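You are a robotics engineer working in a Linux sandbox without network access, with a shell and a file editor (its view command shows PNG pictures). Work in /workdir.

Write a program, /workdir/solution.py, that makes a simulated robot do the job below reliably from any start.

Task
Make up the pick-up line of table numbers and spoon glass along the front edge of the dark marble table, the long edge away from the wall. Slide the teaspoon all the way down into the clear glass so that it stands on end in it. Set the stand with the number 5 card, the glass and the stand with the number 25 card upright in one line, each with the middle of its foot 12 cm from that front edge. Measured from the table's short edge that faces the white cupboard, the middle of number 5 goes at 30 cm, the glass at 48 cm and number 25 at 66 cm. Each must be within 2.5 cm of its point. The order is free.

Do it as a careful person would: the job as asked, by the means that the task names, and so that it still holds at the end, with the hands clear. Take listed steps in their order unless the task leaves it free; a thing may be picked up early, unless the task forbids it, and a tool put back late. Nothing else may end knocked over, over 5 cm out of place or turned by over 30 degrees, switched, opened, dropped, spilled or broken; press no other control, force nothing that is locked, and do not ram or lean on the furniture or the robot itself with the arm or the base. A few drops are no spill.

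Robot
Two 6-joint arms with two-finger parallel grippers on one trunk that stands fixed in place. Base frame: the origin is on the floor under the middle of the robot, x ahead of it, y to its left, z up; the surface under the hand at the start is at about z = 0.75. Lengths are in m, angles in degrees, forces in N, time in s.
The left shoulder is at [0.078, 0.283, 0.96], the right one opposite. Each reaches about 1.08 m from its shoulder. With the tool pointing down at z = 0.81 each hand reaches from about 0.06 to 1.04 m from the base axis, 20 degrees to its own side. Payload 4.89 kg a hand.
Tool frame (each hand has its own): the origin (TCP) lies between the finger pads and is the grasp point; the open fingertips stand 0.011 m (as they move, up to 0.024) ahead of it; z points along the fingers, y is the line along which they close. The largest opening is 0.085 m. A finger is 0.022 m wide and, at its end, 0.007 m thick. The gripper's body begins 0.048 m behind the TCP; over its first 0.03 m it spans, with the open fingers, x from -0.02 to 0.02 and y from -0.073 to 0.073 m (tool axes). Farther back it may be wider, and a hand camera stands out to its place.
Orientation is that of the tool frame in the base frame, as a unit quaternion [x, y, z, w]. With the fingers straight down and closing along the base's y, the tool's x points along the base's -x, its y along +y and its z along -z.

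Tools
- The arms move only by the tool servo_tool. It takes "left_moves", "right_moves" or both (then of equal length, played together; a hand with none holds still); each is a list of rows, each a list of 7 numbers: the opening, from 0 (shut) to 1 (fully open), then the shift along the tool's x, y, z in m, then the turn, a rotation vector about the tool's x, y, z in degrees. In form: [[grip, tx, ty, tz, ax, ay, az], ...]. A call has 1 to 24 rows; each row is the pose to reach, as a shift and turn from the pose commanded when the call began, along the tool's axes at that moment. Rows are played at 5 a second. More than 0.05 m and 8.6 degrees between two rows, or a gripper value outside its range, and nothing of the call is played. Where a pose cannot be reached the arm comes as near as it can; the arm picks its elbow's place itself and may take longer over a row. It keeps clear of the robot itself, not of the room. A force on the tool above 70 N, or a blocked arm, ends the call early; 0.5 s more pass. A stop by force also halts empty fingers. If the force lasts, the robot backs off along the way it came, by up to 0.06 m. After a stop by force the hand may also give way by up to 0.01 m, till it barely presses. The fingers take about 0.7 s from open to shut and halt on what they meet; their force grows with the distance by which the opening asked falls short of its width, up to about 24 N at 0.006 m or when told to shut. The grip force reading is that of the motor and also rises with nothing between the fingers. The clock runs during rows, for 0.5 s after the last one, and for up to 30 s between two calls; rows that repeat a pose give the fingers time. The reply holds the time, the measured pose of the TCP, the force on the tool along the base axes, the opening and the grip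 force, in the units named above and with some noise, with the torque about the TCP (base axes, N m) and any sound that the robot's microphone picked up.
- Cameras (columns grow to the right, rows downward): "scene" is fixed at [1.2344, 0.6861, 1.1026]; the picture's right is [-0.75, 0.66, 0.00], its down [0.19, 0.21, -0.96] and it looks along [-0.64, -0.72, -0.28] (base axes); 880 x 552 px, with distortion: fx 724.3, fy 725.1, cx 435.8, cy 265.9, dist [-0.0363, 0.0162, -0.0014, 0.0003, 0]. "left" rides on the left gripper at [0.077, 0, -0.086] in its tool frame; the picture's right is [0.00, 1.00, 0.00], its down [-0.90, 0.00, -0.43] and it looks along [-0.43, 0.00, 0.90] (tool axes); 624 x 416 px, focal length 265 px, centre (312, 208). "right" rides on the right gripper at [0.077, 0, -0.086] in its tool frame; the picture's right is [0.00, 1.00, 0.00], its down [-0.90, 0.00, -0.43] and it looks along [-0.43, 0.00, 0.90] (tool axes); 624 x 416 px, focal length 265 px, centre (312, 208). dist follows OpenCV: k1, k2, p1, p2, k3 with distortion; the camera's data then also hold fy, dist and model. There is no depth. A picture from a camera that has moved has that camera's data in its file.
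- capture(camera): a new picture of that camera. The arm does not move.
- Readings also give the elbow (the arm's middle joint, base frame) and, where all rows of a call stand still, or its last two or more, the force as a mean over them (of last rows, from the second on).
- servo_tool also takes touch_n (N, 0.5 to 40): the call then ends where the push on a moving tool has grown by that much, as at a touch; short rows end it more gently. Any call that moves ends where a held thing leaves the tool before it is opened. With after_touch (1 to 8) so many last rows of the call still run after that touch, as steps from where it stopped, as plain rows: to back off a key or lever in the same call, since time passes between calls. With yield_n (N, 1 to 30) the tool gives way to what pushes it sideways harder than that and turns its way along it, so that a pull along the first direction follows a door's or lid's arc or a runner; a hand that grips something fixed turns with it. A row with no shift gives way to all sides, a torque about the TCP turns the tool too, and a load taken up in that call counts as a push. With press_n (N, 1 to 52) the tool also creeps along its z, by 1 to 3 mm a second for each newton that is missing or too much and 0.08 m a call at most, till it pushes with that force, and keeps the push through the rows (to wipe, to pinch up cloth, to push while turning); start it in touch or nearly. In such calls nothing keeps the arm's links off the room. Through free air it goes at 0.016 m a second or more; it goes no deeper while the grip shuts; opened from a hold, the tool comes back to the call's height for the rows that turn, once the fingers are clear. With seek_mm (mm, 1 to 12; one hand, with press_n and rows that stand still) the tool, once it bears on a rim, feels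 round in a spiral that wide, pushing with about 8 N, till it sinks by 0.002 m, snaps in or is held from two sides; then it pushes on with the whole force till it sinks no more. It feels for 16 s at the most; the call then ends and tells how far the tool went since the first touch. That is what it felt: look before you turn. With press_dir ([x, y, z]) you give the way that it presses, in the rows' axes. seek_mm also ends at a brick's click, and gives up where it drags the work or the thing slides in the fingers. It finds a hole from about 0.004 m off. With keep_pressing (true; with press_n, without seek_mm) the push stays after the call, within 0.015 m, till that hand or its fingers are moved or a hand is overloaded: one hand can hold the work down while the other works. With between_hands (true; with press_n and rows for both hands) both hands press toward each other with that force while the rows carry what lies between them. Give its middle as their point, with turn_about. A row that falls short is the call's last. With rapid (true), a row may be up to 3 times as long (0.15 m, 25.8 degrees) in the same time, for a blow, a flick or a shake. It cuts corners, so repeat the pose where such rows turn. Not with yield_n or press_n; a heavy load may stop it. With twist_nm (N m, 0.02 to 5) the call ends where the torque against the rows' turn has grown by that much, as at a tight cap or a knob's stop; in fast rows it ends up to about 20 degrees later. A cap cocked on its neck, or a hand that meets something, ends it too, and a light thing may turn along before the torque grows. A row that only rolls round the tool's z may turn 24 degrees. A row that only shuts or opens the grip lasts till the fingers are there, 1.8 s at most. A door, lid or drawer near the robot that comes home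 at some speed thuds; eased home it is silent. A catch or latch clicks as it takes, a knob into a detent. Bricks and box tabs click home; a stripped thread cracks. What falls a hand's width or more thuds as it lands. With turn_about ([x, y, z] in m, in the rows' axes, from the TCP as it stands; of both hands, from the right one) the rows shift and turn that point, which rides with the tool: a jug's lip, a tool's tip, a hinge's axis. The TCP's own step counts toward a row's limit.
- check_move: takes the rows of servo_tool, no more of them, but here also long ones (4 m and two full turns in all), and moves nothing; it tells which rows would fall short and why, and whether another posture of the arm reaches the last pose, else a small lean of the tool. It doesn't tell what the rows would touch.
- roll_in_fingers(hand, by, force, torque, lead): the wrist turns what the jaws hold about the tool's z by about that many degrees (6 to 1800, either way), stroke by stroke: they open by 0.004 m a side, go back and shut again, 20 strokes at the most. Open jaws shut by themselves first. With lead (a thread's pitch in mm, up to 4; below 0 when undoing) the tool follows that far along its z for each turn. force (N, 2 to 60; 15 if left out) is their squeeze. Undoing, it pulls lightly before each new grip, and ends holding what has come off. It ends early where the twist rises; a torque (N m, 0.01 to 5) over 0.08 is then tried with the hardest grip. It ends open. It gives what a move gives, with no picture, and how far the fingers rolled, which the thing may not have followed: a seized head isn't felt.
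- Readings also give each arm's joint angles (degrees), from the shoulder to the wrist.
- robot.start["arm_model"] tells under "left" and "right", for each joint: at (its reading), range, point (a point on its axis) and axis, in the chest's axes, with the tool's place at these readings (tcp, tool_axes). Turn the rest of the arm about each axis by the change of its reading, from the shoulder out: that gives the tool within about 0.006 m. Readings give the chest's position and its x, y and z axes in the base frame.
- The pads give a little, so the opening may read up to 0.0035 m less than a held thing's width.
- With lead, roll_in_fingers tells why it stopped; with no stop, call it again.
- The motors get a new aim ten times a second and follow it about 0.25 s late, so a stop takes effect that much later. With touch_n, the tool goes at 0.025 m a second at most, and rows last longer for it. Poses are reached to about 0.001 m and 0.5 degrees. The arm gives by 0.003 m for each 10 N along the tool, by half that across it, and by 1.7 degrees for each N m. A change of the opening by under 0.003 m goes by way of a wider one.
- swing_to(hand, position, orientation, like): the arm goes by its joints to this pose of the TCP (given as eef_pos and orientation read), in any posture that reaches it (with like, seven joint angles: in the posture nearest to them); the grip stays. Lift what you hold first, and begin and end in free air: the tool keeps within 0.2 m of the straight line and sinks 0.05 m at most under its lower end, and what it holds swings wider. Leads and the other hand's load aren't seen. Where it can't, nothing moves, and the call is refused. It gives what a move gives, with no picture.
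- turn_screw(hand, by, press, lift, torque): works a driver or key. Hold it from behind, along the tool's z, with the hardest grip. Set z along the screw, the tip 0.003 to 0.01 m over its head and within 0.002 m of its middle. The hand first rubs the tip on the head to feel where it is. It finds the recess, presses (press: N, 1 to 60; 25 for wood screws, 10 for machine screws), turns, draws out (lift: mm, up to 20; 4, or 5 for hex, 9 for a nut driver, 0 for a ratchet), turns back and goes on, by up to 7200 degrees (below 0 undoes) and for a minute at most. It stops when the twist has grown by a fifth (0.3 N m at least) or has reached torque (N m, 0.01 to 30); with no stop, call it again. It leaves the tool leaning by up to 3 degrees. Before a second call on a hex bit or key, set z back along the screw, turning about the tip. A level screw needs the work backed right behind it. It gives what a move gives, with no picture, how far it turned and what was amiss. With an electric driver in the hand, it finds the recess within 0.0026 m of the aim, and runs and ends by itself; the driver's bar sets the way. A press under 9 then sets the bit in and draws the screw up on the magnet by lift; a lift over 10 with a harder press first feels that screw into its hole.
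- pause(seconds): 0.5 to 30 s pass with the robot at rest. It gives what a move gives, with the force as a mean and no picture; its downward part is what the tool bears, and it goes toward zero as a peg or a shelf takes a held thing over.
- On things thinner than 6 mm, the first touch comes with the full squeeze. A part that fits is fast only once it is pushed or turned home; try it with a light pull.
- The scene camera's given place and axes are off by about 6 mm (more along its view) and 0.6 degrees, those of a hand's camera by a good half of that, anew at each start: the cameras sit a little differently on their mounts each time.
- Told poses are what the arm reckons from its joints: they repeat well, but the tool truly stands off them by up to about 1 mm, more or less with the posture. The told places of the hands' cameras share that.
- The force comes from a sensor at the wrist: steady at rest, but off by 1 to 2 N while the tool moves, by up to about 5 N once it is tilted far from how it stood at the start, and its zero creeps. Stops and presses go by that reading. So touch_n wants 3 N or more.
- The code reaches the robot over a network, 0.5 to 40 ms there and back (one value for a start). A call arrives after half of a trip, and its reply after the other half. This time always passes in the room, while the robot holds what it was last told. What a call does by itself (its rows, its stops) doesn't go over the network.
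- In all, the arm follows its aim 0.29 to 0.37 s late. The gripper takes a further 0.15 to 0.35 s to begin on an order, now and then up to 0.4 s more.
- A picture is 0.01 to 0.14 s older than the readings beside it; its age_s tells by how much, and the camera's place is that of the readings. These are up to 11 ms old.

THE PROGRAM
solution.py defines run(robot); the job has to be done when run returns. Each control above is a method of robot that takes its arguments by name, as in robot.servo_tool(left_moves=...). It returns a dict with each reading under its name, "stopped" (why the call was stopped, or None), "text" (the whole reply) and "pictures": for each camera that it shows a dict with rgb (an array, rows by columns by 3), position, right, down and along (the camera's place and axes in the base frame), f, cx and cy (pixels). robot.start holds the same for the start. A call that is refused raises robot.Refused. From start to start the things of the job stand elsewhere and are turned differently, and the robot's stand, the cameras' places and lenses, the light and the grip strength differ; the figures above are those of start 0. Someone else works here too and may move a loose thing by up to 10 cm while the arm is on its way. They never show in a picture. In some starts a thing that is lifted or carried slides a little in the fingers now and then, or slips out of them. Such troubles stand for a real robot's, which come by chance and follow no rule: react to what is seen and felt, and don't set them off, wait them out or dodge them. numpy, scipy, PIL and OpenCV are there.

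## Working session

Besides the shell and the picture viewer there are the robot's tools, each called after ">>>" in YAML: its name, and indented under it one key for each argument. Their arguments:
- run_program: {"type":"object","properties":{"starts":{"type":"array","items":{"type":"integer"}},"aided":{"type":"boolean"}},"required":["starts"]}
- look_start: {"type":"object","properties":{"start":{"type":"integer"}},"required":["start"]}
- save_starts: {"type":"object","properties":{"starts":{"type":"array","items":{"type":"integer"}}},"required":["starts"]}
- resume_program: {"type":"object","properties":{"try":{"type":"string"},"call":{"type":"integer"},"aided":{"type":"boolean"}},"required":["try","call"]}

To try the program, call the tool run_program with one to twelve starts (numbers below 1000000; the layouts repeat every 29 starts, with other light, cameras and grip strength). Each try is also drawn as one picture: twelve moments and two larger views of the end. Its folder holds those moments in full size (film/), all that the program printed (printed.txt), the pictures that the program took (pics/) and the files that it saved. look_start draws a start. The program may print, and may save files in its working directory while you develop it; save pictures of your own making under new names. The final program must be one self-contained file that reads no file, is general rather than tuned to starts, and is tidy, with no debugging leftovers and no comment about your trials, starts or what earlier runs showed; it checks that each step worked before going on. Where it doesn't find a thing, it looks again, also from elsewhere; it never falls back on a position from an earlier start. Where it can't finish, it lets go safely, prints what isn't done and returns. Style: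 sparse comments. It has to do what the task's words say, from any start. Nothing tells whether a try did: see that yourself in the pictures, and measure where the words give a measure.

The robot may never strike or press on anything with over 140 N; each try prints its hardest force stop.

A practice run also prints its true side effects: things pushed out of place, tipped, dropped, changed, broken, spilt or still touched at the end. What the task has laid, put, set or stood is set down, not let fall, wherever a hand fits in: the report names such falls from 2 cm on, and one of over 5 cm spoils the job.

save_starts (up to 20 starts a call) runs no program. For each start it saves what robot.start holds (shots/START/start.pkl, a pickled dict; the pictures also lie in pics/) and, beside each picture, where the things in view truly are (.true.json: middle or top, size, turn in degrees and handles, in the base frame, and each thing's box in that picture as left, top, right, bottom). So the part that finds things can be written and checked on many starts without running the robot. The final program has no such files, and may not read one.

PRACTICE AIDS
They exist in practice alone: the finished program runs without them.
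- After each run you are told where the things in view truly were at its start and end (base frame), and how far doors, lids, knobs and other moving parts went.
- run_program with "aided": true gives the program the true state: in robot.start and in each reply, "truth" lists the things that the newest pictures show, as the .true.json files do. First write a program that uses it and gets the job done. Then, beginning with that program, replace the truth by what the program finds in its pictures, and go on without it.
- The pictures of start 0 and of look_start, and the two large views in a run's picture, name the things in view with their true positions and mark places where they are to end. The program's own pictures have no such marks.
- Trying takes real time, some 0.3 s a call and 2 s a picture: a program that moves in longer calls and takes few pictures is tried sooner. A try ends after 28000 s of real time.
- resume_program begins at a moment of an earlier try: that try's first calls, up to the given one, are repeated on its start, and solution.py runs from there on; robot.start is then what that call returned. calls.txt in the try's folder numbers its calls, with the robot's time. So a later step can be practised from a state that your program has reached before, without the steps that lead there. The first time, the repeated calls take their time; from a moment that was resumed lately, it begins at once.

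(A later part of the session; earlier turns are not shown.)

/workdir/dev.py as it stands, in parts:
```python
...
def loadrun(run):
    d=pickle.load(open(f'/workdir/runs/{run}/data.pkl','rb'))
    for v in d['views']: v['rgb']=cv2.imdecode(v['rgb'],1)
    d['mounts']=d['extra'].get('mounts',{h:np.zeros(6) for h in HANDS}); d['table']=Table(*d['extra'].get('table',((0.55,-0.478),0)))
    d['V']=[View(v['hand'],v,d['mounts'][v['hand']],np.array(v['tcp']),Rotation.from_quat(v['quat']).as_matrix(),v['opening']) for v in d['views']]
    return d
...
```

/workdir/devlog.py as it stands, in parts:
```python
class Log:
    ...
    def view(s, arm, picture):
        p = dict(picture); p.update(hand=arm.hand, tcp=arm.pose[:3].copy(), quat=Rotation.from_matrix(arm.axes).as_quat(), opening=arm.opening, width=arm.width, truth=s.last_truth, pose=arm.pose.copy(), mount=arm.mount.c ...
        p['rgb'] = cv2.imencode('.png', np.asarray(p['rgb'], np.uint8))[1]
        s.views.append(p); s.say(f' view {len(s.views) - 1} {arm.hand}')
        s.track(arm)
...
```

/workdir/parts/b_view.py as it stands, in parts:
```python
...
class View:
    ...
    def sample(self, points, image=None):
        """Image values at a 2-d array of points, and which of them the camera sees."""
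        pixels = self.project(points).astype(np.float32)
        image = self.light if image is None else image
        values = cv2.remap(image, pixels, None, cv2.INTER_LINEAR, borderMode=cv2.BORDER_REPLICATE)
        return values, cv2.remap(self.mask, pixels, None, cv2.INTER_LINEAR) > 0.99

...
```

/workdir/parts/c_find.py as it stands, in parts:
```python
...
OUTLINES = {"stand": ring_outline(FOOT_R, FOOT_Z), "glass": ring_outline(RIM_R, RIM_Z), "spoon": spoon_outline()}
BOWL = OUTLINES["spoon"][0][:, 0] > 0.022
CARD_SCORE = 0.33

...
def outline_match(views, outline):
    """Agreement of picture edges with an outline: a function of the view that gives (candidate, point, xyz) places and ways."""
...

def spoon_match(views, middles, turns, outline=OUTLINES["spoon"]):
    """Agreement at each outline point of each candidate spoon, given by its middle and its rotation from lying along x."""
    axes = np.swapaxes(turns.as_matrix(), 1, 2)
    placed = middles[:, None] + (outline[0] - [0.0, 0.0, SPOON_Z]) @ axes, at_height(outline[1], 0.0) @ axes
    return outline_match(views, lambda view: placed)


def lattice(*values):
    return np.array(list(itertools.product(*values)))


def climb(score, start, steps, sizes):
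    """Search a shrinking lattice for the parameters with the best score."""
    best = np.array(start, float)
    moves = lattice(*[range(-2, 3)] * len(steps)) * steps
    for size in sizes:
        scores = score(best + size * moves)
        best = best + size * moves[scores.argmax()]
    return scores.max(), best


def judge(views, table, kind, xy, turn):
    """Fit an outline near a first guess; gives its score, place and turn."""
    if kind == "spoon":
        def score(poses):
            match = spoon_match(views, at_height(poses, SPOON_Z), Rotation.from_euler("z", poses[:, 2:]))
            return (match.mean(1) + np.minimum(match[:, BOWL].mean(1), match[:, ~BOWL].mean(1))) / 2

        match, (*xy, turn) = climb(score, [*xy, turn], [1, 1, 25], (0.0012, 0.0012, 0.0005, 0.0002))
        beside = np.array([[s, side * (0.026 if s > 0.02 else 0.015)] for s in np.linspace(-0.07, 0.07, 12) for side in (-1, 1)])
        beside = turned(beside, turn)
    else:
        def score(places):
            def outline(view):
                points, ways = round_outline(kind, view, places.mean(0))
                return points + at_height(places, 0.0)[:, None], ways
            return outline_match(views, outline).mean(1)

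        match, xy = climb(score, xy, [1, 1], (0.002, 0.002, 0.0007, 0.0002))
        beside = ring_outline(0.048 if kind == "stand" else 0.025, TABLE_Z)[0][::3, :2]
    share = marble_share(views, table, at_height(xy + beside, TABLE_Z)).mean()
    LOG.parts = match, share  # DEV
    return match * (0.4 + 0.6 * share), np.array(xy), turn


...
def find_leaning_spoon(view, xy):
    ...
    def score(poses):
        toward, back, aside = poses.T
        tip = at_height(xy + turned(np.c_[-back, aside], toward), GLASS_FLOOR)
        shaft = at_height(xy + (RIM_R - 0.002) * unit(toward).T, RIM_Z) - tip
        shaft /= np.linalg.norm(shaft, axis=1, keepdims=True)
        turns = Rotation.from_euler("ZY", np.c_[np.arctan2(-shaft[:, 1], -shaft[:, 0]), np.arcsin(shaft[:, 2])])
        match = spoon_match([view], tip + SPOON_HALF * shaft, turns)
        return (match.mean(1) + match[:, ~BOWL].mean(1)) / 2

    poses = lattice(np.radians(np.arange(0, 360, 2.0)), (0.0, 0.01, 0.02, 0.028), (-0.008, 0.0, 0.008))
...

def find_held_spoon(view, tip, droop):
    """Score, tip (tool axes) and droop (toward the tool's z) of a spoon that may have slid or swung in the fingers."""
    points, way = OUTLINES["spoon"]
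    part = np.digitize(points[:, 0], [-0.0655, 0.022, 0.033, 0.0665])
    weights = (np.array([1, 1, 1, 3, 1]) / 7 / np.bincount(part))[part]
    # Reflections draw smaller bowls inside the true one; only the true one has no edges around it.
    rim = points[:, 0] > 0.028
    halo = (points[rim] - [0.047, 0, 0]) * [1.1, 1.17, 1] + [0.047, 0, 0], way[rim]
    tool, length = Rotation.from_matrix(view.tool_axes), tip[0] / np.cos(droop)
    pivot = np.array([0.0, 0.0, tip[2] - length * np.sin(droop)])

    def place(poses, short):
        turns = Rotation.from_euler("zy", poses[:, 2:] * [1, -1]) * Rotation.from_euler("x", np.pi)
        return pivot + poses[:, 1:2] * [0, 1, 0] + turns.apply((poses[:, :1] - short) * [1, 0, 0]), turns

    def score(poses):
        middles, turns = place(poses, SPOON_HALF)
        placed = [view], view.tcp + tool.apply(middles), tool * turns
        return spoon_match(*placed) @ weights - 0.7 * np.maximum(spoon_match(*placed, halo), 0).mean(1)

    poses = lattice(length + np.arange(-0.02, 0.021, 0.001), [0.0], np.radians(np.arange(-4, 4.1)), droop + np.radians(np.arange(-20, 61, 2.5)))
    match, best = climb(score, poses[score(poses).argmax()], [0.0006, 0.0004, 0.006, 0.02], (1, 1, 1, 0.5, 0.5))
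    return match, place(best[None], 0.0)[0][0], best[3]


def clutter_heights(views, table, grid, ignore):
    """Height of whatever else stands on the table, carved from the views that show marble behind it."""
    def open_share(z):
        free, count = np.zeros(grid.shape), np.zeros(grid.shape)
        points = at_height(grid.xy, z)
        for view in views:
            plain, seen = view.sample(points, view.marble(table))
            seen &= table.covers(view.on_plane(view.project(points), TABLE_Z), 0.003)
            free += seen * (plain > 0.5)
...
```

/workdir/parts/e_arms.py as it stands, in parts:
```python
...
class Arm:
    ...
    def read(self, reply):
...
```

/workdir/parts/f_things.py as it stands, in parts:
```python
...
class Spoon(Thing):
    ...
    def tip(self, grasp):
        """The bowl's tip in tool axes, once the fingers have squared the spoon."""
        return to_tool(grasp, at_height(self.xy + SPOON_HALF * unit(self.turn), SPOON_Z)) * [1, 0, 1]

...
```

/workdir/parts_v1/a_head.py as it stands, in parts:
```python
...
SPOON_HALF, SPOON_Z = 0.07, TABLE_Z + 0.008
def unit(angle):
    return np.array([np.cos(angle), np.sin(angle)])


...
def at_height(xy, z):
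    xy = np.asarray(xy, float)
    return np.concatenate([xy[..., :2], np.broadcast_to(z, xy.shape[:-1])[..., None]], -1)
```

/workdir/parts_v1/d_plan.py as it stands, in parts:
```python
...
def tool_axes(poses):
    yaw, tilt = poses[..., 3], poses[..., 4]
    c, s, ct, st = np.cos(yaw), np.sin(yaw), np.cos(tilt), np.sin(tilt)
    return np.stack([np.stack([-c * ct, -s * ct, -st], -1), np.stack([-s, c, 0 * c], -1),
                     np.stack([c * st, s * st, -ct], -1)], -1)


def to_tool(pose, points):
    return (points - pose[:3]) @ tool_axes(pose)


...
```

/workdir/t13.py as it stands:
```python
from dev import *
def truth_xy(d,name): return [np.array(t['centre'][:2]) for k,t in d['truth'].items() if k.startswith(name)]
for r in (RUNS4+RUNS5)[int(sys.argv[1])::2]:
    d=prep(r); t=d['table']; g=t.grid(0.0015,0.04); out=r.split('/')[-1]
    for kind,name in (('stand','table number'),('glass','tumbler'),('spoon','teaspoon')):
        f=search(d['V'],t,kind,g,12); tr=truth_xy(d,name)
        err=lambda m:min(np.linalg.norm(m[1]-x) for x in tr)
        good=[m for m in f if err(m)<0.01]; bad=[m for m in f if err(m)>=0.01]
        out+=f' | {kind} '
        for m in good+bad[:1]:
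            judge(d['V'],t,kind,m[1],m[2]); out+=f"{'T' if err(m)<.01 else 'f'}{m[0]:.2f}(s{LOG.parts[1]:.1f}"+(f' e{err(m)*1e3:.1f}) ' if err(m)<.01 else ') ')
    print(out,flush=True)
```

```bash
cd /workdir && python - <<'EOF'
p='parts/c_find.py'; s=open(p).read()
old=s[s.index("def spoon_match("):s.index("def lattice(")]
new='''def spoon_match(views, middles, turns, weights, doubt):
    """Score of each candidate spoon (middle, and rotation from lying along x); weights run from butt to tip."""
    points, way = OUTLINES["spoon"]
    axes = np.swapaxes(turns.as_matrix(), 1, 2)

    def match(points, way):
        placed = middles[:, None] + (points - [0.0, 0.0, SPOON_Z]) @ axes, at_height(way, 0.0) @ axes
        return outline_match(views, lambda view: placed)

    part, rim = np.digitize(points[:, 0], [-0.0655, 0.022, 0.033, 0.0665]), points[:, 0] > 0.028
    score = match(points, way) @ (np.array(weights) / sum(weights) / np.bincount(part))[part]
    if doubt:
        # Reflections draw smaller bowls inside the true one; only the true one has no edges around it.
        halo = (points[rim] - [0.047, 0, 0]) * [1.1, 1.17, 1] + [0.047, 0, 0]
        score -= doubt * np.maximum(match(halo, way[rim]), 0).mean(1)
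    return score


'''
s=s.replace(old,new)
s=s.replace('''BOWL = OUTLINES["spoon"][0][:, 0] > 0.022
''','')
old=s[s.index("            match = spoon_match(views, at_height(poses, SPOON_Z)"):s.index("        beside = np.array([[s, side")]
new='''            return spoon_match(views, at_height(poses, SPOON_Z), Rotation.from_euler("z", poses[:, 2:]), (1, 3, 1, 3, 1), 0.3)

        near = climb(score, [*xy, turn], [1, 1, 25], (0.0012, 0.0012))[1]
        poses = near + np.arange(-0.009, 0.0091, 0.00075)[:, None] * np.r_[unit(near[2]), 0.0]
        match, (*xy, turn) = climb(score, poses[score(poses).argmax()], [1, 1, 25], (0.0005, 0.0002))
'''
s=s.replace(old,new)
s=s.replace('''        match = spoon_match([view], tip + SPOON_HALF * shaft, turns)
        return (match.mean(1) + match[:, ~BOWL].mean(1)) / 2
''','''        return spoon_match([view], tip + SPOON_HALF * shaft, turns, (1, 9, 0.5, 1.5, 0), 0.0)
''')
old=s[s.index("def find_held_spoon("):s.index("def clutter_heights(")]
new='''def find_held_spoon(view, tip, droop, on_edge):
    """Score, tip (tool axes) and droop (toward the tool's z) of a spoon that may have slid or swung in the fingers."""
    tool, length = Rotation.from_matrix(view.tool_axes), tip[0] / np.cos(droop)
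    pivot = np.array([0.0, 0.0, tip[2] - length * np.sin(droop)])

    def place(poses, short):
        turns = Rotation.from_euler("xzy", poses[:, 2:] * [1, 1, -1])
        return pivot + poses[:, 1:2] * [0, 1, 0] + turns.apply((poses[:, :1] - short) * [1, 0, 0]), turns

    def score(poses):
        middles, turns = place(poses, SPOON_HALF)
        return spoon_match([view], view.tcp + tool.apply(middles), tool * turns, *(((1, 5, 1, 3, 0), 0.0) if on_edge else ((1, 1, 1, 3, 1), 0.7)))

    # Rows of (offset across, roll, yaw); a spoon gripped by its flat faces bends off to one side.
    ways = [(0.0, np.pi, yaw) for yaw in np.radians(np.arange(-4, 4.1))]
    if on_edge:
        ways = [(-side * 0.0024, side * np.pi / 2, side * yaw) for side in (-1, 1) for yaw in np.radians(np.arange(6, 11.1))]
    poses = np.array([(length + slide, *way, droop + swing) for slide in np.arange(-0.02, 0.021, 0.001)
                      for way in ways for swing in np.radians(np.arange(-20, 61, 2.5))])
    match, best = climb(score, poses[score(poses).argmax()], [0.0006, 0.0004, 0.0, 0.006, 0.02], (1, 1, 1, 0.5, 0.5))
    return match, place(best[None], 0.0)[0][0], best[4]


def rim_match(view, xy):
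    """How well the part of the glass's rim that a held spoon leaves in view fits near a place."""
    points, way = OUTLINES["glass"]
    rim = points + at_height(xy, 0.0)
    free = view.sample(rim[None])[1][0] & (np.abs((rim - view.tcp) @ view.tool_axes[:, 1]) > 0.018)
    if free.sum() < 10:
        return 0.0

    def score(shifts):
        placed = rim[free] + shifts[:, None], np.broadcast_to(at_height(way[free], 0.0), (len(shifts), free.sum(), 3))
        return outline_match([view], lambda view: placed).mean(1)

    return score(lattice(*[np.arange(-0.006, 0.0061, 0.0005)] * 2, (-0.002, 0.0, 0.002))).max()


'''
s=s.replace(old,new)
s=s.replace("moves = lattice(*[range(-2, 3)] * len(steps)) * steps","moves = lattice(*(np.unique(step * np.arange(-2, 3)) for step in steps))")
open(p,'w').write(s)
EOF
cat > t22.py <<'EOF'
from dev import *
for run in sys.argv[1:]:
    d=loadrun(run); T=d['table']; rims=[]; flat=''; last=None
    for i,(v,V) in enumerate(zip(d['views'],d['V'])):
        tt={t['name']:t for t in v['truth'] or []}; sp=tt.get('teaspoon'); p=v['pose']
        if v['width']>0.02:
            last=p; continue
        if sp is None or v['width']<0.001 or np.linalg.norm(np.array(sp['centre'])-v['tcp'])>0.08: continue
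        if v['width']<0.0045:
            dr=-last[4]; tip=np.array([0.098*np.cos(dr),0,0.0172+0.098*np.sin(dr)])
            sc,t,droop=find_held_spoon(V,tip,dr,True)
            c=to_tool(p,np.array(sp['centre']))
            flat+=f"\n  {i} s{sc:.2f} tip{np.round(t*1e3)} swing{np.degrees(droop-dr):.0f} true mid{np.round(c*1e3)} est mid {np.round(1e3*(t-0.07*np.array([np.cos(droop),0,np.sin(droop)])))[::2]}"
        if p[4]>0.6 and p[2]<0.968 and 'tumbler' in tt:
            c=np.array(tt['tumbler']['centre'][:2])
            if np.linalg.norm(c-p[:2])<0.06:
                rims.append((i,p[2],rim_match(V,c),max(rim_match(V,c+r*unit(a)) for a in np.arange(0,6.28,0.785) for r in (0.02,0.04))))
    print(run,' '.join(f'{i}:z{z:.2f} {a:.2f}/{b:.2f}' for i,z,a,b in rims[:9]),'min',min(r[2] for r in rims).round(2),'maxfalse',max(r[3] for r in rims).round(2),flat)
EOF
(python t22.py 012_start2 012_start9 011_start0 011_start1 > o1.txt & python t22.py 012_start21 012_start23 011_start14 011_start19 > o2.txt; wait); cat o1.txt o2.txt;  (python t13.py 0 > o1.txt & python t13.py 1 > o2.txt; wait); cat o1.txt o2.txt | sed 's/| stand.*| spoon/spoon/' | paste - - 
```

```text
012_start2 23:z0.96 0.64/0.37 35:z0.96 0.61/0.30 56:z0.96 0.61/0.31 68:z0.96 0.60/0.30 80:z0.96 0.64/0.30 92:z0.96 0.63/0.29 104:z0.96 0.64/0.31 116:z0.96 0.60/0.30 128:z0.96 0.60/0.30 min 0.58 maxfalse 0.37 
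  196 s0.25 tip[ 85. -15.  38.] swing10 true mid[28. -2. 16.] est mid [17. 21.]
  197 s0.28 tip[ 96. -18.  47.] swing14 true mid[28. -3. 15.] est mid [29. 26.]
  240 s0.32 tip[91. 14. 50.] swing16 true mid[27.  3. 18.] est mid [25. 26.]
  274 s0.29 tip[ 82. -16.  49.] swing17 true mid[28. -3. 17.] est mid [17. 24.]
  275 s0.30 tip[ 85. -16.  44.] swing14 true mid[28. -3. 17.] est mid [18. 23.]
  276 s0.32 tip[ 93. -14.  43.] swing11 true mid[28. -3. 18.] est mid [26. 24.]
004_start0 spoon T0.49(s1.0 e2.9) f0.23(s0.5) 	004_start2 spoon T0.47(s1.0 e4.5) f0.21(s0.8) 
004_start8 spoon T0.53(s1.0 e1.4) f0.26(s0.8) 	004_start16 spoon T0.49(s1.0 e2.4) f0.22(s0.5) 
004_start21 spoon T0.49(s1.0 e7.7) f0.24(s0.7) 	004_start25 spoon T0.46(s1.0 e1.0) f0.22(s0.8) 
005_start4 spoon T0.37(s1.0 e2.9) f0.26(s0.7) 	005_start10 spoon T0.49(s1.0 e1.3) f0.22(s0.7) 
005_start15 spoon T0.53(s1.0 e2.6) f0.25(s0.7) 	005_start25 spoon T0.46(s1.0 e0.7) f0.24(s0.8) 
005_start29 spoon T0.45(s1.0 e0.6) f0.24(s0.7) 	004_start1 spoon T0.47(s1.0 e1.8) f0.24(s0.6) 
004_start3 spoon T0.50(s1.0 e1.9) f0.23(s0.5) 	004_start12 spoon T0.53(s1.0 e0.8) f0.23(s0.7) 
004_start17 spoon T0.43(s1.0 e1.0) f0.24(s0.7) 	004_start24 spoon T0.47(s1.0 e0.7) f0.23(s0.8) 
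004_start26 spoon T0.51(s1.0 e0.8) f0.25(s1.0) 	005_start7 spoon T0.47(s1.0 e0.4) f0.24(s0.7) 
005_start12 spoon T0.54(s1.0 e1.8) f0.23(s0.7) 	005_start20 spoon T0.51(s1.0 e0.3) f0.24(s0.6) 
005_start27 spoon T0.49(s1.0 e0.5) f0.26(s0.7) 	005_start46 spoon T0.43(s1.0 e1.5) f0.25(s0.7) bash:  3973 Killed                     python t22.py 012_start21 012_start23 011_start14 011_start19 > o2.txt
Traceback (most recent call last):
  File "/workdir/t22.py", line 18, in <module>
    print(run,' '.join(f'{i}:z{z:.2f} {a:.2f}/{b:.2f}' for i,z,a,b in rims[:9]),'min',min(r[2] for r in rims).round(2),'maxfalse',max(r[3] for r in rims).round(2),flat)
                                                                                      ^^^^^^^^^^^^^^^^^^^^^^^^^^^^^
AttributeError: 'float' object has no attribute 'round'
```

```bash
cd /workdir && ls && wc -l parts/*.py && cat parts/a_head.py parts/b_view.py
```

```text
build.py
cache
collect1.py
collect2.py
dev.py
devlog.py
exp1.py
exp2.py
exp3.py
exp_common.py
lay.py
m1.png
m2.png
mont.py
mont2.py
o1.txt
o2.txt
parts
parts_v1
pics
runs
shots
show.py
solution.py
start0
summ.py
t1.py
t10.py
t11.py
t12.py
t13.py
t14.py
t15.py
t16.py
t17.py
t18.py
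t19.py
t2.py
t20.py
t21.py
t22.py
t3.py
t4.py
t5.py
t6.py
t7.py
t8.py
t9.py
tr.py
z.png
zoom.py
   36 parts/a_head.py
  268 parts/b_view.py
  301 parts/c_find.py
  203 parts/d_plan.py
   83 parts/e_arms.py
  117 parts/f_things.py
  154 parts/g_scene.py
  385 parts/h_job.py
 1547 total
"""Line up table number 5, the spoon glass and table number 25 along the table's front edge."""
import copy
import itertools

import cv2
import numpy as np
from scipy import ndimage
from scipy.optimize import least_squares
from scipy.spatial.transform import Rotation

HANDS = ("right", "left")
SIDE = {"right": -1.0, "left": 1.0}
MAX_OPENING = 0.085
CAMERA_AT = np.array([0.077, 0.0, -0.086])
TABLE_Z = 0.75
TABLE_DEPTH, TABLE_LENGTH = 0.70, 1.20
LINE_DEPTH = 0.12
LINE_PLACES = {"5": 0.30, "glass": 0.48, "25": 0.66}

FOOT_R, FOOT_Z = 0.0352, TABLE_Z + 0.003
CARD_HALF, CARD_LOW, CARD_TOP = 0.035, TABLE_Z + 0.138, TABLE_Z + 0.21
RIM_R, RIM_Z, GLASS_FLOOR = 0.038, TABLE_Z + 0.091, TABLE_Z + 0.012
SPOON_HALF, SPOON_Z = 0.07, TABLE_Z + 0.008


def unit(angle):
    return np.array([np.cos(angle), np.sin(angle)])


def wrap(angle):
    return (angle + np.pi) % (2 * np.pi) - np.pi


def at_height(xy, z):
    xy = np.asarray(xy, float)
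    return np.concatenate([xy[..., :2], np.broadcast_to(z, xy.shape[:-1])[..., None]], -1)


# ---------------------------------------------------------------- pictures

def blur(image, sigma):
    return cv2.GaussianBlur(image, (0, 0), sigma)


def blur_within(image, valid, sigma):
    weight = valid.astype(np.float32)
    return blur(image * weight, sigma) / np.maximum(blur(weight, sigma), 1e-3)


def clear_of_fingers(shape, opening):
    half = [(0, 365), (25, 338), (60, 318), (105, 312), (140, 292), (160, 266), (198, 238), (222, 234),
            (234, 245), (234, 292), (212, 340), (212, 377), (245, 364)]
    rows, cols = shape
    outline = [(0, rows)] + half + [(cols - x, y) for x, y in half[::-1]] + [(cols, rows)]
    mask = np.ones(shape, np.float32)
    cv2.fillPoly(mask, [np.array(outline)], 0.0)
    if opening < MAX_OPENING - 0.004:
        mask[215:, 170:cols - 170] = 0
        mask[270:] = 0
    return mask


class Grid:
    """Square cells on a level plane; rows run along the base's x, columns along its y."""

    def __init__(self, low, high, step):
        self.low, self.step = np.array(low, float), step
        self.shape = tuple(np.ceil((np.array(high) - self.low) / step).astype(int) + 1)
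        self.xy = self.low + step * np.stack(np.indices(self.shape), -1)

    @classmethod
    def around(cls, xy, reach, step):
        return cls(np.asarray(xy)[:2] - reach, np.asarray(xy)[:2] + reach, step)

    def cell(self, xy):
        return (np.asarray(xy)[..., :2] - self.low) / self.step


class View:
    """One picture of a hand camera; `mount` is that camera's shared (shift, turn) correction."""

    def __init__(self, hand, picture, mount, tcp, tool_axes, opening):
        self.hand, self.mount, self.tcp, self.tool_axes = hand, mount, tcp, tool_axes
        self.yaw = np.arctan2(-tool_axes[0, 1], tool_axes[1, 1])
        self.rgb = np.log(np.asarray(picture["rgb"], np.float32) + 8)
        self.light = self.rgb.mean(2)
        self.told_at = np.array(picture["position"], float)
        self.told_axes = Rotation.from_matrix(np.array([picture[k] for k in ("right", "down", "along")]).T).as_matrix()
        self.f, self.centre = picture["f"], np.array([picture["cx"], picture["cy"]]) - 0.5
        self.mask = clear_of_fingers(self.light.shape, opening)
        self.field = self.plain = None

    def marble(self, table):
        """Which pixels have the dark marble's tone (veins and thin things included)."""
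        if self.plain is None:
            rgb = blur(self.rgb, 1.2)
            pixels = np.stack(np.indices(self.light.shape)[::-1], -1)[::4, ::4]
            top = table.covers(self.on_plane(pixels, TABLE_Z), 0.01) & (self.mask[::4, ::4] > 0.5)
            tones = rgb[::4, ::4][top] if top.sum() > 50 else rgb.reshape(-1, 3)
            tones = tones[tones.mean(1) < np.percentile(tones.mean(1), 25) + 0.45]
            off = rgb - np.median(tones, 0)
            tint = np.abs(off - off.mean(2, keepdims=True)).max(2)
            other = (off.mean(2) > 0.36) | (off.mean(2) < -0.8) | (tint > 0.13)
            other = cv2.morphologyEx(other.astype(np.uint8), cv2.MORPH_OPEN, np.ones((5, 5), np.uint8))
            self.plain = 1 - cv2.morphologyEx(other, cv2.MORPH_CLOSE, np.ones((7, 7), np.uint8)).astype(np.float32)
        return self.plain

    def edges(self):
        if self.field is None:
            field = edge_field(self.light, self.mask > 0.5, 0.9)
            self.field = blur(np.dstack([field.real, field.imag]), 0.7)
        return self.field

    def pose(self, mount=None):
        mount = self.mount if mount is None else mount
        return self.told_at + self.told_axes @ mount[:3], self.told_axes @ Rotation.from_rotvec(mount[3:]).as_matrix()

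    def project(self, points, mount=None):
        at, axes = self.pose(mount)
        local = (points - at) @ axes
        pixels = self.f * local[..., :2] / np.maximum(local[..., 2:], 1e-3) + self.centre
        return np.clip(pixels, -1e4, 1e4)

    def on_plane(self, pixels, z, mount=None):
        at, axes = self.pose(mount)
        rays = at_height((pixels - self.centre) / self.f, 1.0) @ axes.T
        return (at + rays * ((z - at[2]) / np.minimum(rays[..., 2:], -1e-3)))[..., :2]

    def sample(self, points, image=None):
        """Image values at a 2-d array of points, and which of them the camera sees."""
        pixels = self.project(points).astype(np.float32)
        image = self.light if image is None else image
        values = cv2.remap(image, pixels, None, cv2.INTER_LINEAR, borderMode=cv2.BORDER_REPLICATE)
        return values, cv2.remap(self.mask, pixels, None, cv2.INTER_LINEAR) > 0.99

    def flat(self, grid, z, image=None):
        return self.sample(at_height(grid.xy, z), image)

    def pixel_size(self, points):
        at, axes = self.pose()
        offset = points - at
        steepness = np.abs(offset[..., 2]) / np.linalg.norm(offset, axis=-1)
        return np.abs(offset @ axes[:, 2]) / self.f / np.sqrt(np.maximum(steepness, 0.4)) + 1e-6


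class Table:
    """The front corner by the cupboard, with u running into the table and v along its front edge."""

    def __init__(self, corner, angle):
        self.corner, self.angle = np.array(corner, float), angle
        self.axes = np.array([unit(angle), unit(angle + np.pi / 2)])

    def xy(self, u, v):
        return self.corner + np.stack(np.broadcast_arrays(u, v), -1) @ self.axes

    def uv(self, xy):
        return (np.asarray(xy)[..., :2] - self.corner) @ self.axes.T

    def covers(self, xy, margin=0.0):
        uv = self.uv(xy)
        return np.all((uv > margin) & (uv < np.array([TABLE_DEPTH, TABLE_LENGTH]) - margin), -1)

    def grid(self, step, margin=0.0):
        corners = self.xy(np.array([0, 0, 1, 1]) * TABLE_DEPTH, np.array([0, 1, 0, 1]) * TABLE_LENGTH)
        return Grid(corners.min(0) - margin, corners.max(0) + margin, step)


def edge_strength(views, origin, angle, across, along, width):
    """How much darker it gets along `angle`, for each offset in `across` and each place in `along`."""
    points = origin + across[:, None, None] * unit(angle) + along[None, :, None] * unit(angle + np.pi / 2)
    n = max(1, int(round(width / (across[1] - across[0]))))
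    kernel = np.r_[np.ones(n), 0, -np.ones(n)][:, None].astype(np.float32) / n
    total, count = 0.0, 0.0
    for view in views:
        light, seen = view.sample(at_height(points, TABLE_Z))
        seen = ndimage.minimum_filter1d(seen, 2 * n + 1, axis=0, mode="constant")
        total = total + np.clip(cv2.filter2D(light, -1, kernel), -0.2, 0.9) * seen
        count = count + seen
    return total / np.maximum(count, 1)


def fit_edge(views, origin, angle, along):
    """Offset and turn of the light-to-dark edge that runs near a given line."""
    across = np.arange(-0.026, 0.0261, 0.001)
    strength = ndimage.uniform_filter1d(edge_strength(views, origin, angle, across, along, 0.003), 3, axis=1)
    good = strength.max(0) > 0.15
    if good.sum() < 0.4 * len(along):
        return None
    offsets, places = across[strength.argmax(0)][good], along[good]
    fit = least_squares(lambda p: p[0] + p[1] * places - offsets, [np.median(offsets), 0.0], loss="cauchy", f_scale=0.001)
    if np.mean(np.abs(fit.fun) < 0.003) < 0.6:
        return None
    return fit.x[0], -np.arctan(fit.x[1])


def find_table(views):
    across, along = np.arange(0.15, 0.9, 0.003), np.arange(-0.6, 0.6, 0.01)
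    best = (0.0,)
    for angle in np.radians(np.arange(-15, 15.1, 0.75)):
        score = np.minimum(edge_strength(views, np.zeros(2), angle, across, along, 0.009), 0.4).mean(1)
        best = max(best, (score.max(), angle, across[score.argmax()]))
    if best[0] < 0.12:
        return None
    angle, on_edge = best[1], best[2] * unit(best[1])
    across = np.arange(-0.95, 0.1, 0.003)
    side = edge_strength(views, on_edge, angle + np.pi / 2, across, -np.arange(0.008, 0.12, 0.004), 0.009)
    front = np.minimum(edge_strength(views, on_edge, angle, np.arange(-7, 8) * 0.003, across, 0.009)[5:10].max(0), 0.4)
    begins = np.convolve(front, np.r_[np.ones(30), 0, -np.ones(30)] / 30, "same")
    score = np.minimum(side, 0.4).mean(1) + 0.5 * begins
    if score.max() < 0.2:
        return None
    return Table(on_edge + across[score.argmax()] * unit(angle + np.pi / 2), angle)


def refine_table(views, table):
    # Only from above the top does its outline hide the frame beneath it.
    views = [v for v in views if np.all(table.uv(v.told_at) > 0.005)]
    if not views:
        return None
    front = fit_edge(views, table.corner, table.angle, np.arange(0.03, 0.95, 0.005))
    if front is None:
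        return None
    table = Table(table.xy(front[0], 0.0), table.angle + front[1])
    side = fit_edge(views, table.corner, table.angle + np.pi / 2, -np.arange(0.01, 0.22, 0.003))
    if side is None:
        return None
    return Table(table.xy(0.0, side[0] + np.tan(side[1]) * LINE_DEPTH), table.angle)


def finger_marks(views):
    """The inner edges of the open fingertips, and the picture columns in which they show."""
    view, light = views[0], np.median([v.light for v in views], 0)
    offsets = np.arange(-20, 20.1, 0.25)
    marks, columns = [], []
    for side in (-1, 1):
        edge = np.array([[x, side * MAX_OPENING / 2, 0.011] for x in np.linspace(-0.003, 0.007, 11)])
        edge = view.tcp + edge @ view.tool_axes.T
        pixels = view.project(edge)
        profile = ndimage.map_coordinates(light, np.broadcast_arrays(pixels[:, 1:], pixels[:, :1] + offsets), order=1)
        slope = -side * ndimage.gaussian_filter1d(profile.mean(0), 4, order=1)
        marks.append(edge[5])
        columns.append(pixels[5, 0] + offsets[slope.argmax()])
    return view, np.array(marks), np.array(columns)


def calibrate(views, table, mounts):
    """Correct the cameras' mounts so that the marble's pattern falls on the same place in all views."""
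    grid, half, search = table.grid(0.0015), 16, 9
    on_table = table.covers(grid.xy, 0.004)
    maps = []
    for view in views:
        light, seen = view.flat(grid, TABLE_Z)
        seen &= on_table & (view.pixel_size(at_height(grid.xy, TABLE_Z)) < 0.0026)
        if seen.any():
            seen &= ~ndimage.maximum_filter(np.abs(blur(light, 3) - np.median(light[seen])) > 0.45, 7)
        pattern = blur_within(light, seen, 1.2) - blur_within(light, seen, 5)
        maps.append((pattern, ndimage.minimum_filter(seen, 2 * (half + search // 2) + 1, mode="constant")))
    pairs = []
    for a, b in itertools.combinations(range(len(views)), 2):
        both = maps[a][1] & maps[b][1]
        edge = half + search
        cells = np.argwhere(both[edge:-edge:30, edge:-edge:30]) * 30 + edge
        found = []
        for i, j in cells:
            match = cv2.matchTemplate(maps[b][0][i - edge:i + edge + 1, j - edge:j + edge + 1],
                                      maps[a][0][i - half:i + half + 1, j - half:j + half + 1], cv2.TM_CCOEFF_NORMED)
            peak = np.unravel_index(match.argmax(), match.shape)
            if match[peak] > 0.7 and 0 < min(peak) and max(peak) < 2 * search:
                found.append((grid.xy[i, j], grid.xy[i, j] + (fine_peak(match, peak) - search) * grid.step))
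        if found:
            found = at_height(np.array(found), TABLE_Z)
            pairs.append((views[a], views[a].project(found[:, 0]), views[b], views[b].project(found[:, 1])))
    if sum(len(p[1]) for p in pairs) < 40:
        return False
    spread = np.tile([0.0025, 0.0025, 0.0045] + [0.005] * 3, 2)

    def misfit(x, fingers):
        trial = dict(zip(HANDS, (x * spread).reshape(2, 6)))
        gaps = [(a.on_plane(pa, TABLE_Z, trial[a.hand]) - b.on_plane(pb, TABLE_Z, trial[b.hand])).ravel() / 0.0012
                for a, pa, b, pb in pairs]
        gaps += [(v.project(marks, trial[v.hand])[:, 0] - columns) / 0.15 for v, marks, columns in fingers]
        return np.concatenate([soften(np.concatenate(gaps[:len(pairs)]))] + gaps[len(pairs):] + [x])

    x = np.concatenate([mounts[h] for h in HANDS]) / spread
    for with_fingers in (False, True):
        fingers = [finger_marks([v for v in views if v.hand == h]) for h in HANDS] if with_fingers else []
        fingers = [(v, marks, cols) for v, marks, cols in fingers if np.abs(v.project(marks)[:, 0] - cols).max() < 9]
        x = least_squares(misfit, x, args=(fingers,)).x
        for hand, mount in zip(HANDS, (x * spread).reshape(2, 6)):
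            mounts[hand][:] = mount
    return True


def soften(errors):
    return errors / (1 + (2 * errors) ** 2) ** 0.25


def fine_peak(score, peak):
    cell = np.array(peak, float)
    for axis, step in enumerate(np.eye(2, dtype=int)):
        if 0 < peak[axis] < score.shape[axis] - 1:
            before, here, after = (score[tuple(np.array(peak) + k * step)] for k in (-1, 0, 1))
            cell[axis] += np.clip(0.5 * (before - after) / min(before - 2 * here + after, -1e-9), -0.5, 0.5)
    return cell
```

```bash
cd /workdir && cat parts/c_find.py
```

```text
# ---------------------------------------------------------------- finding the things

def spoon_outline():
    """Points and ways of the outline, the handle's first; the bowl lies toward +x."""
    handle = np.r_[-69.3, -68.6, np.linspace(-66, 20, 26)]
    s = np.r_[handle, 25, 26.5, np.linspace(28.5, 66, 15), 68.5, 70] / 1000
    half = np.interp(s * 1000, [-69.3, -68.6, -66, -60, -40, -20, 0, 10, 20, 24, 26, 30, 35, 40, 45, 50, 55, 60, 66, 70],
                     [0.7, 2.4, 4.2, 4.6, 4.2, 3.3, 2.6, 2.3, 2.4, 3.1, 4.8, 9.5, 12.4, 13.8, 14.4, 14.1, 13, 10.9, 7, 3.6]) / 1000
    side = np.c_[s, half, TABLE_Z + np.interp(s, [-0.07, -0.05, 0, 0.022, 0.03, 0.07], [0.003, 0.003, 0.009, 0.013, 0.011, 0.008])]
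    way = np.gradient(side[:, :2], axis=0)
    points = np.stack([side, side * [1, -1, 1]], 1).reshape(-1, 3)
    way = np.stack([way, way * [1, -1]], 1).reshape(-1, 2)
    return np.r_[points, [[0.07, y, SPOON_Z] for y in (-0.001, 0.001)]], np.r_[way / np.linalg.norm(way, axis=1, keepdims=True), [[0, 1]] * 2]


def ring_outline(radius, z):
    angles = np.radians(np.arange(0, 360, 5))
    return at_height(radius * unit(angles).T, z), unit(angles + np.pi / 2).T


OUTLINES = {"stand": ring_outline(FOOT_R, FOOT_Z), "glass": ring_outline(RIM_R, RIM_Z), "spoon": spoon_outline()}
CARD_SCORE = 0.33


def edge_field(light, seen, sigma):
    """Gradient directions as doubled angles, so that light and dark lines count alike."""
    rows, cols = np.gradient(blur(light, sigma))
    slope = rows + 1j * cols
    power = np.abs(slope) ** 2
    return (slope ** 2 / (power + 4 * np.median(power[seen]) + 1e-9)).astype(np.complex64)


def sharpness(view, points):
    return np.minimum(1.0, 0.0011 / view.pixel_size(points)) ** 2


def outline_scores(views, kind, grid):
    """For each cell the best match of the outline, and the turn at which it is best."""
    points, way = OUTLINES[kind]
    z = points[:, 2].mean()
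    field, weight = np.zeros(grid.shape, np.complex64), np.zeros(grid.shape)
    for view in views:
        light, seen = view.flat(grid, z)
        seen = ndimage.minimum_filter(seen, 5)
        if seen.sum() > 200:
            w = seen * sharpness(view, at_height(grid.xy, z))
            field += w * edge_field(light, seen, 0.8)
            weight += w
    field /= weight + 0.12
    planes = [blur(part.astype(np.float32), 0.6) for part in (field.real, field.imag)]
    reach = int(np.ceil(0.075 / grid.step))
    turns = np.radians(np.arange(0, 360, 5)) if kind == "spoon" else np.zeros(1)
    scores = []
    for turn in turns:
        cells = np.rint(turned(points[:, :2], turn) / grid.step).astype(int) + reach
        normal = 2 * (np.arctan2(way[:, 1], way[:, 0]) + turn + np.pi / 2)
        score = 0.0
        for plane, part in zip(planes, (np.cos(normal), np.sin(normal))):
            kernel = np.zeros((2 * reach + 1,) * 2, np.float32)
            np.add.at(kernel, tuple(cells.T), part / len(points))
            score = score + cv2.filter2D(plane, -1, kernel, borderType=cv2.BORDER_CONSTANT)
        scores.append(score)
    return np.max(scores, 0), turns[np.argmax(scores, 0)]


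def turned(xy, angle):
    c, s = np.cos(angle), np.sin(angle)
    return np.stack([c * xy[..., 0] - s * xy[..., 1], s * xy[..., 0] + c * xy[..., 1]], -1)


def outline_match(views, outline):
    """Agreement of picture edges with an outline: a function of the view that gives (candidate, point, xyz) places and ways."""
    total, weight = 0.0, 0.0
    for view in views:
        points, ways = outline(view)
        field, seen = view.sample(points, view.edges())
        step = view.project(points + 1e-3 * ways) - view.project(points)
        normal = 2 * np.arctan2(step[..., 1], -step[..., 0])
        w = seen * sharpness(view, points)
        total = total + w * (field[..., 0] * np.cos(normal) + field[..., 1] * np.sin(normal))
        weight = weight + w
    return total / (weight + 0.12)


def round_outline(kind, view, xy):
    """The ring and the upright sides of a stand or the glass, as they show from one view."""
    points, way = OUTLINES[kind]
    sight = xy - view.told_at[:2]
    heading = np.arctan2(sight[1], sight[0])
    if kind == "stand":
        far = np.clip(3 * points[:, :2] @ unit(heading) / FOOT_R, 0, 1)
        points = at_height(points[:, :2] * (1 - 0.06 * far[:, None]), TABLE_Z + 0.0007 + 0.004 * far)
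        z, radii = np.linspace(0.02, 0.1, 12), np.full(12, 0.0018)
    else:
        z, radii = np.linspace(0.01, 0.085, 12), np.linspace(0.0345, 0.0385, 12)
    sides = []
    for side in (-1, 1):
        angles = heading + side * np.arccos(-np.minimum(radii / np.linalg.norm(sight), 0.9))
        sides.append(at_height(radii[:, None] * unit(angles).T, TABLE_Z + z))
    return np.concatenate([points] + sides), np.r_[at_height(way, 0.0), np.tile([0.0, 0.0, 1.0], (24, 1))]


def spoon_match(views, middles, turns, weights, doubt):
    """Score of each candidate spoon (middle, and rotation from lying along x); weights run from butt to tip."""
    points, way = OUTLINES["spoon"]
    axes = np.swapaxes(turns.as_matrix(), 1, 2)

    def match(points, way):
        placed = middles[:, None] + (points - [0.0, 0.0, SPOON_Z]) @ axes, at_height(way, 0.0) @ axes
        return outline_match(views, lambda view: placed)

    part, rim = np.digitize(points[:, 0], [-0.0655, 0.022, 0.033, 0.0665]), points[:, 0] > 0.028
    score = match(points, way) @ (np.array(weights) / sum(weights) / np.bincount(part))[part]
    if doubt:
        # Reflections draw smaller bowls inside the true one; only the true one has no edges around it.
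        halo = (points[rim] - [0.047, 0, 0]) * [1.1, 1.17, 1] + [0.047, 0, 0]
        score -= doubt * np.maximum(match(halo, way[rim]), 0).mean(1)
    return score


def lattice(*values):
    return np.array(list(itertools.product(*values)))


def climb(score, start, steps, sizes):
    """Search a shrinking lattice for the parameters with the best score."""
    best = np.array(start, float)
    moves = lattice(*(np.unique(step * np.arange(-2, 3)) for step in steps))
    for size in sizes:
        scores = score(best + size * moves)
        best = best + size * moves[scores.argmax()]
    return scores.max(), best


def judge(views, table, kind, xy, turn):
    """Fit an outline near a first guess; gives its score, place and turn."""
    if kind == "spoon":
        def score(poses):
            return spoon_match(views, at_height(poses, SPOON_Z), Rotation.from_euler("z", poses[:, 2:]), (1, 3, 1, 3, 1), 0.3)

        near = climb(score, [*xy, turn], [1, 1, 25], (0.0012, 0.0012))[1]
        poses = near + np.arange(-0.009, 0.0091, 0.00075)[:, None] * np.r_[unit(near[2]), 0.0]
        match, (*xy, turn) = climb(score, poses[score(poses).argmax()], [1, 1, 25], (0.0005, 0.0002))
        beside = np.array([[s, side * (0.026 if s > 0.02 else 0.015)] for s in np.linspace(-0.07, 0.07, 12) for side in (-1, 1)])
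        beside = turned(beside, turn)
    else:
        def score(places):
            def outline(view):
                points, ways = round_outline(kind, view, places.mean(0))
                return points + at_height(places, 0.0)[:, None], ways
            return outline_match(views, outline).mean(1)

        match, xy = climb(score, xy, [1, 1], (0.002, 0.002, 0.0007, 0.0002))
        beside = ring_outline(0.048 if kind == "stand" else 0.025, TABLE_Z)[0][::3, :2]
    share = marble_share(views, table, at_height(xy + beside, TABLE_Z)).mean()
    LOG.parts = match, share  # DEV
    return match * (0.4 + 0.6 * share), np.array(xy), turn


def search(views, table, kind, grid, count=6, allowed=True):
    """The best separate matches in the allowed cells of the grid, best first."""
    score, turn = outline_scores(views, kind, grid)
    score[~(table.covers(grid.xy, 0.005) & allowed)] = 0
    peaks = np.argwhere((score == ndimage.maximum_filter(score, int(0.02 / grid.step))) & (score > 0.04))
    peaks = sorted(map(tuple, peaks), key=lambda cell: -score[cell])[:count]
    found = []
    for match in sorted((judge(views, table, kind, grid.xy[cell], turn[cell]) for cell in peaks), key=lambda m: -m[0]):
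        if all(np.linalg.norm(match[1] - other[1]) > 0.05 for other in found):
            found.append(match)
    return found


def marble_share(views, table, points):
    """For each point, the share of the views that show marble there (1 where none can tell)."""
    points = points.reshape(1, -1, 3)
    plain, count = 0.0, 0.0
    for view in views:
        value, seen = view.sample(points, view.marble(table))
        seen &= table.covers(view.on_plane(view.project(points), TABLE_Z), 0.003)
        plain, count = plain + value * seen, count + seen
    return ((plain + 0.01) / (count + 0.01))[0]


def card_outline(xy, turns, shifts):
    t = np.linspace(-0.9, 0.9, 16) * CARD_HALF
    middle, rim = (CARD_LOW + CARD_TOP) / 2, np.full(16, CARD_HALF)
    across, up = np.r_[t, t, rim, -rim], middle + np.r_[rim, -rim, t, t]
    level = np.repeat([1.0, 0.0], 32)
    along = unit(turns).T[:, None]
    points = at_height(xy + shifts[:, None] + across[:, None] * along, up)
    return points, at_height(level[:, None] * along, 1 - level)


def find_card(views, xy):
    """The direction of the card's width, its offset from the foot, and how well it shows."""
    near = lattice(*[(-0.002, 0, 0.002)] * 2)
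    turns = np.radians(np.arange(0, 180, 2.0))
    turns, shifts = np.repeat(turns, len(near)), np.tile(near, (len(turns), 1))
    outline = card_outline(xy, turns, shifts)
    score = outline_match(views, lambda view: outline).mean(1)
    best = score.argmax()
    return turns[best], shifts[best], score[best]


def ink_shape(view, xy, turn):
    """Log of the ink's width over its height: one tall digit is below 0, two low ones are above."""
    across, up = np.meshgrid(np.arange(-0.027, 0.0271, 0.0005), np.arange(CARD_LOW + 0.018, CARD_TOP - 0.006, 0.0005))
    light, seen = view.sample(at_height(xy + across[..., None] * unit(turn), up))
    dark = np.percentile(light, 70) - light
    if seen.mean() < 0.97 or dark.max() < 0.4:
        return None
    ink = np.clip(dark / np.percentile(dark, 99) - 0.3, 0, 0.4)
    spread = np.cov(across.ravel(), up.ravel(), aweights=ink.ravel())
    return 0.5 * np.log(spread[0, 0] / spread[1, 1])


def find_leaning_spoon(view, xy):
    """Score and direction of a spoon whose tip is on the glass's floor and whose handle rests on the rim."""
    def score(poses):
        toward, back, aside = poses.T
        tip = at_height(xy + turned(np.c_[-back, aside], toward), GLASS_FLOOR)
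        shaft = at_height(xy + (RIM_R - 0.002) * unit(toward).T, RIM_Z) - tip
        shaft /= np.linalg.norm(shaft, axis=1, keepdims=True)
        turns = Rotation.from_euler("ZY", np.c_[np.arctan2(-shaft[:, 1], -shaft[:, 0]), np.arcsin(shaft[:, 2])])
        return spoon_match([view], tip + SPOON_HALF * shaft, turns, (1, 9, 0.5, 1.5, 0), 0.0)

    poses = lattice(np.radians(np.arange(0, 360, 2.0)), (0.0, 0.01, 0.02, 0.028), (-0.008, 0.0, 0.008))
    match, best = climb(score, poses[score(poses).argmax()], [0.015, 0.002, 0.002], (1, 0.4))
    return match, best[0]


def find_held_spoon(view, tip, droop, on_edge):
    """Score, tip (tool axes) and droop (toward the tool's z) of a spoon that may have slid or swung in the fingers."""
    tool, length = Rotation.from_matrix(view.tool_axes), tip[0] / np.cos(droop)
    pivot = np.array([0.0, 0.0, tip[2] - length * np.sin(droop)])

    def place(poses, short):
        turns = Rotation.from_euler("xzy", poses[:, 2:] * [1, 1, -1])
        return pivot + poses[:, 1:2] * [0, 1, 0] + turns.apply((poses[:, :1] - short) * [1, 0, 0]), turns

    def score(poses):
        middles, turns = place(poses, SPOON_HALF)
        return spoon_match([view], view.tcp + tool.apply(middles), tool * turns, *(((1, 5, 1, 3, 0), 0.0) if on_edge else ((1, 1, 1, 3, 1), 0.7)))

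    # Rows of (offset across, roll, yaw); a spoon gripped by its flat faces bends off to one side.
    ways = [(0.0, np.pi, yaw) for yaw in np.radians(np.arange(-4, 4.1))]
    if on_edge:
        ways = [(-side * 0.0024, side * np.pi / 2, side * yaw) for side in (-1, 1) for yaw in np.radians(np.arange(6, 11.1))]
    poses = np.array([(length + slide, *way, droop + swing) for slide in np.arange(-0.02, 0.021, 0.001)
                      for way in ways for swing in np.radians(np.arange(-20, 61, 2.5))])
    match, best = climb(score, poses[score(poses).argmax()], [0.0006, 0.0004, 0.0, 0.006, 0.02], (1, 1, 1, 0.5, 0.5))
    return match, place(best[None], 0.0)[0][0], best[4]


def rim_match(view, xy):
    """How well the part of the glass's rim that a held spoon leaves in view fits near a place."""
    points, way = OUTLINES["glass"]
    rim = points + at_height(xy, 0.0)
    free = view.sample(rim[None])[1][0] & (np.abs((rim - view.tcp) @ view.tool_axes[:, 1]) > 0.018)
    if free.sum() < 10:
        return 0.0

    def score(shifts):
        placed = rim[free] + shifts[:, None], np.broadcast_to(at_height(way[free], 0.0), (len(shifts), free.sum(), 3))
        return outline_match([view], lambda view: placed).mean(1)

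    return score(lattice(*[np.arange(-0.006, 0.0061, 0.0005)] * 2, (-0.002, 0.0, 0.002))).max()


def clutter_heights(views, table, grid, ignore):
    """Height of whatever else stands on the table, carved from the views that show marble behind it."""
    def open_share(z):
        free, count = np.zeros(grid.shape), np.zeros(grid.shape)
        points = at_height(grid.xy, z)
        for view in views:
            plain, seen = view.sample(points, view.marble(table))
            seen &= table.covers(view.on_plane(view.project(points), TABLE_Z), 0.003)
            free += seen * (plain > 0.5)
            count += seen
        return np.where(count > 0, free / np.maximum(count, 1), np.nan), count

    ground, looks = open_share(TABLE_Z + 0.002)
    taken = ground <= 0.5
    for xy, radius in ignore:
        taken &= np.linalg.norm(grid.xy - xy, axis=-1) > radius
    taken = ndimage.binary_fill_holes(ndimage.binary_closing(ndimage.binary_opening(taken), iterations=2))
    blobs, number = ndimage.label(taken)
    levels = np.arange(0.02, 0.29, 0.02)
    solid = np.logical_and.accumulate([~(open_share(TABLE_Z + h)[0] > 0.3) for h in levels])
    heights = np.zeros(grid.shape)
    for index in range(1, number + 1):
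        blob = blobs == index
        inside, outside = (ndimage.distance_transform_edt(m) * grid.step for m in (blob, ~blob))
        rims = [ground[(gap > 0.007) & (gap < 0.016) & np.isfinite(ground)] for gap in (inside, outside)]
        # The outline of something flat falls on the same place from every side.
        flat = min(map(len, rims)) > 10 and looks[blob].mean() > 3 and rims[1].mean() - rims[0].mean() > 0.83
        if not flat and np.sum(ground[blob] < 0.3) > 8:
            heights[ndimage.binary_dilation(blob)] = 0.03 + 0.02 * np.percentile(solid.sum(0)[blob], 80)
    return heights
```

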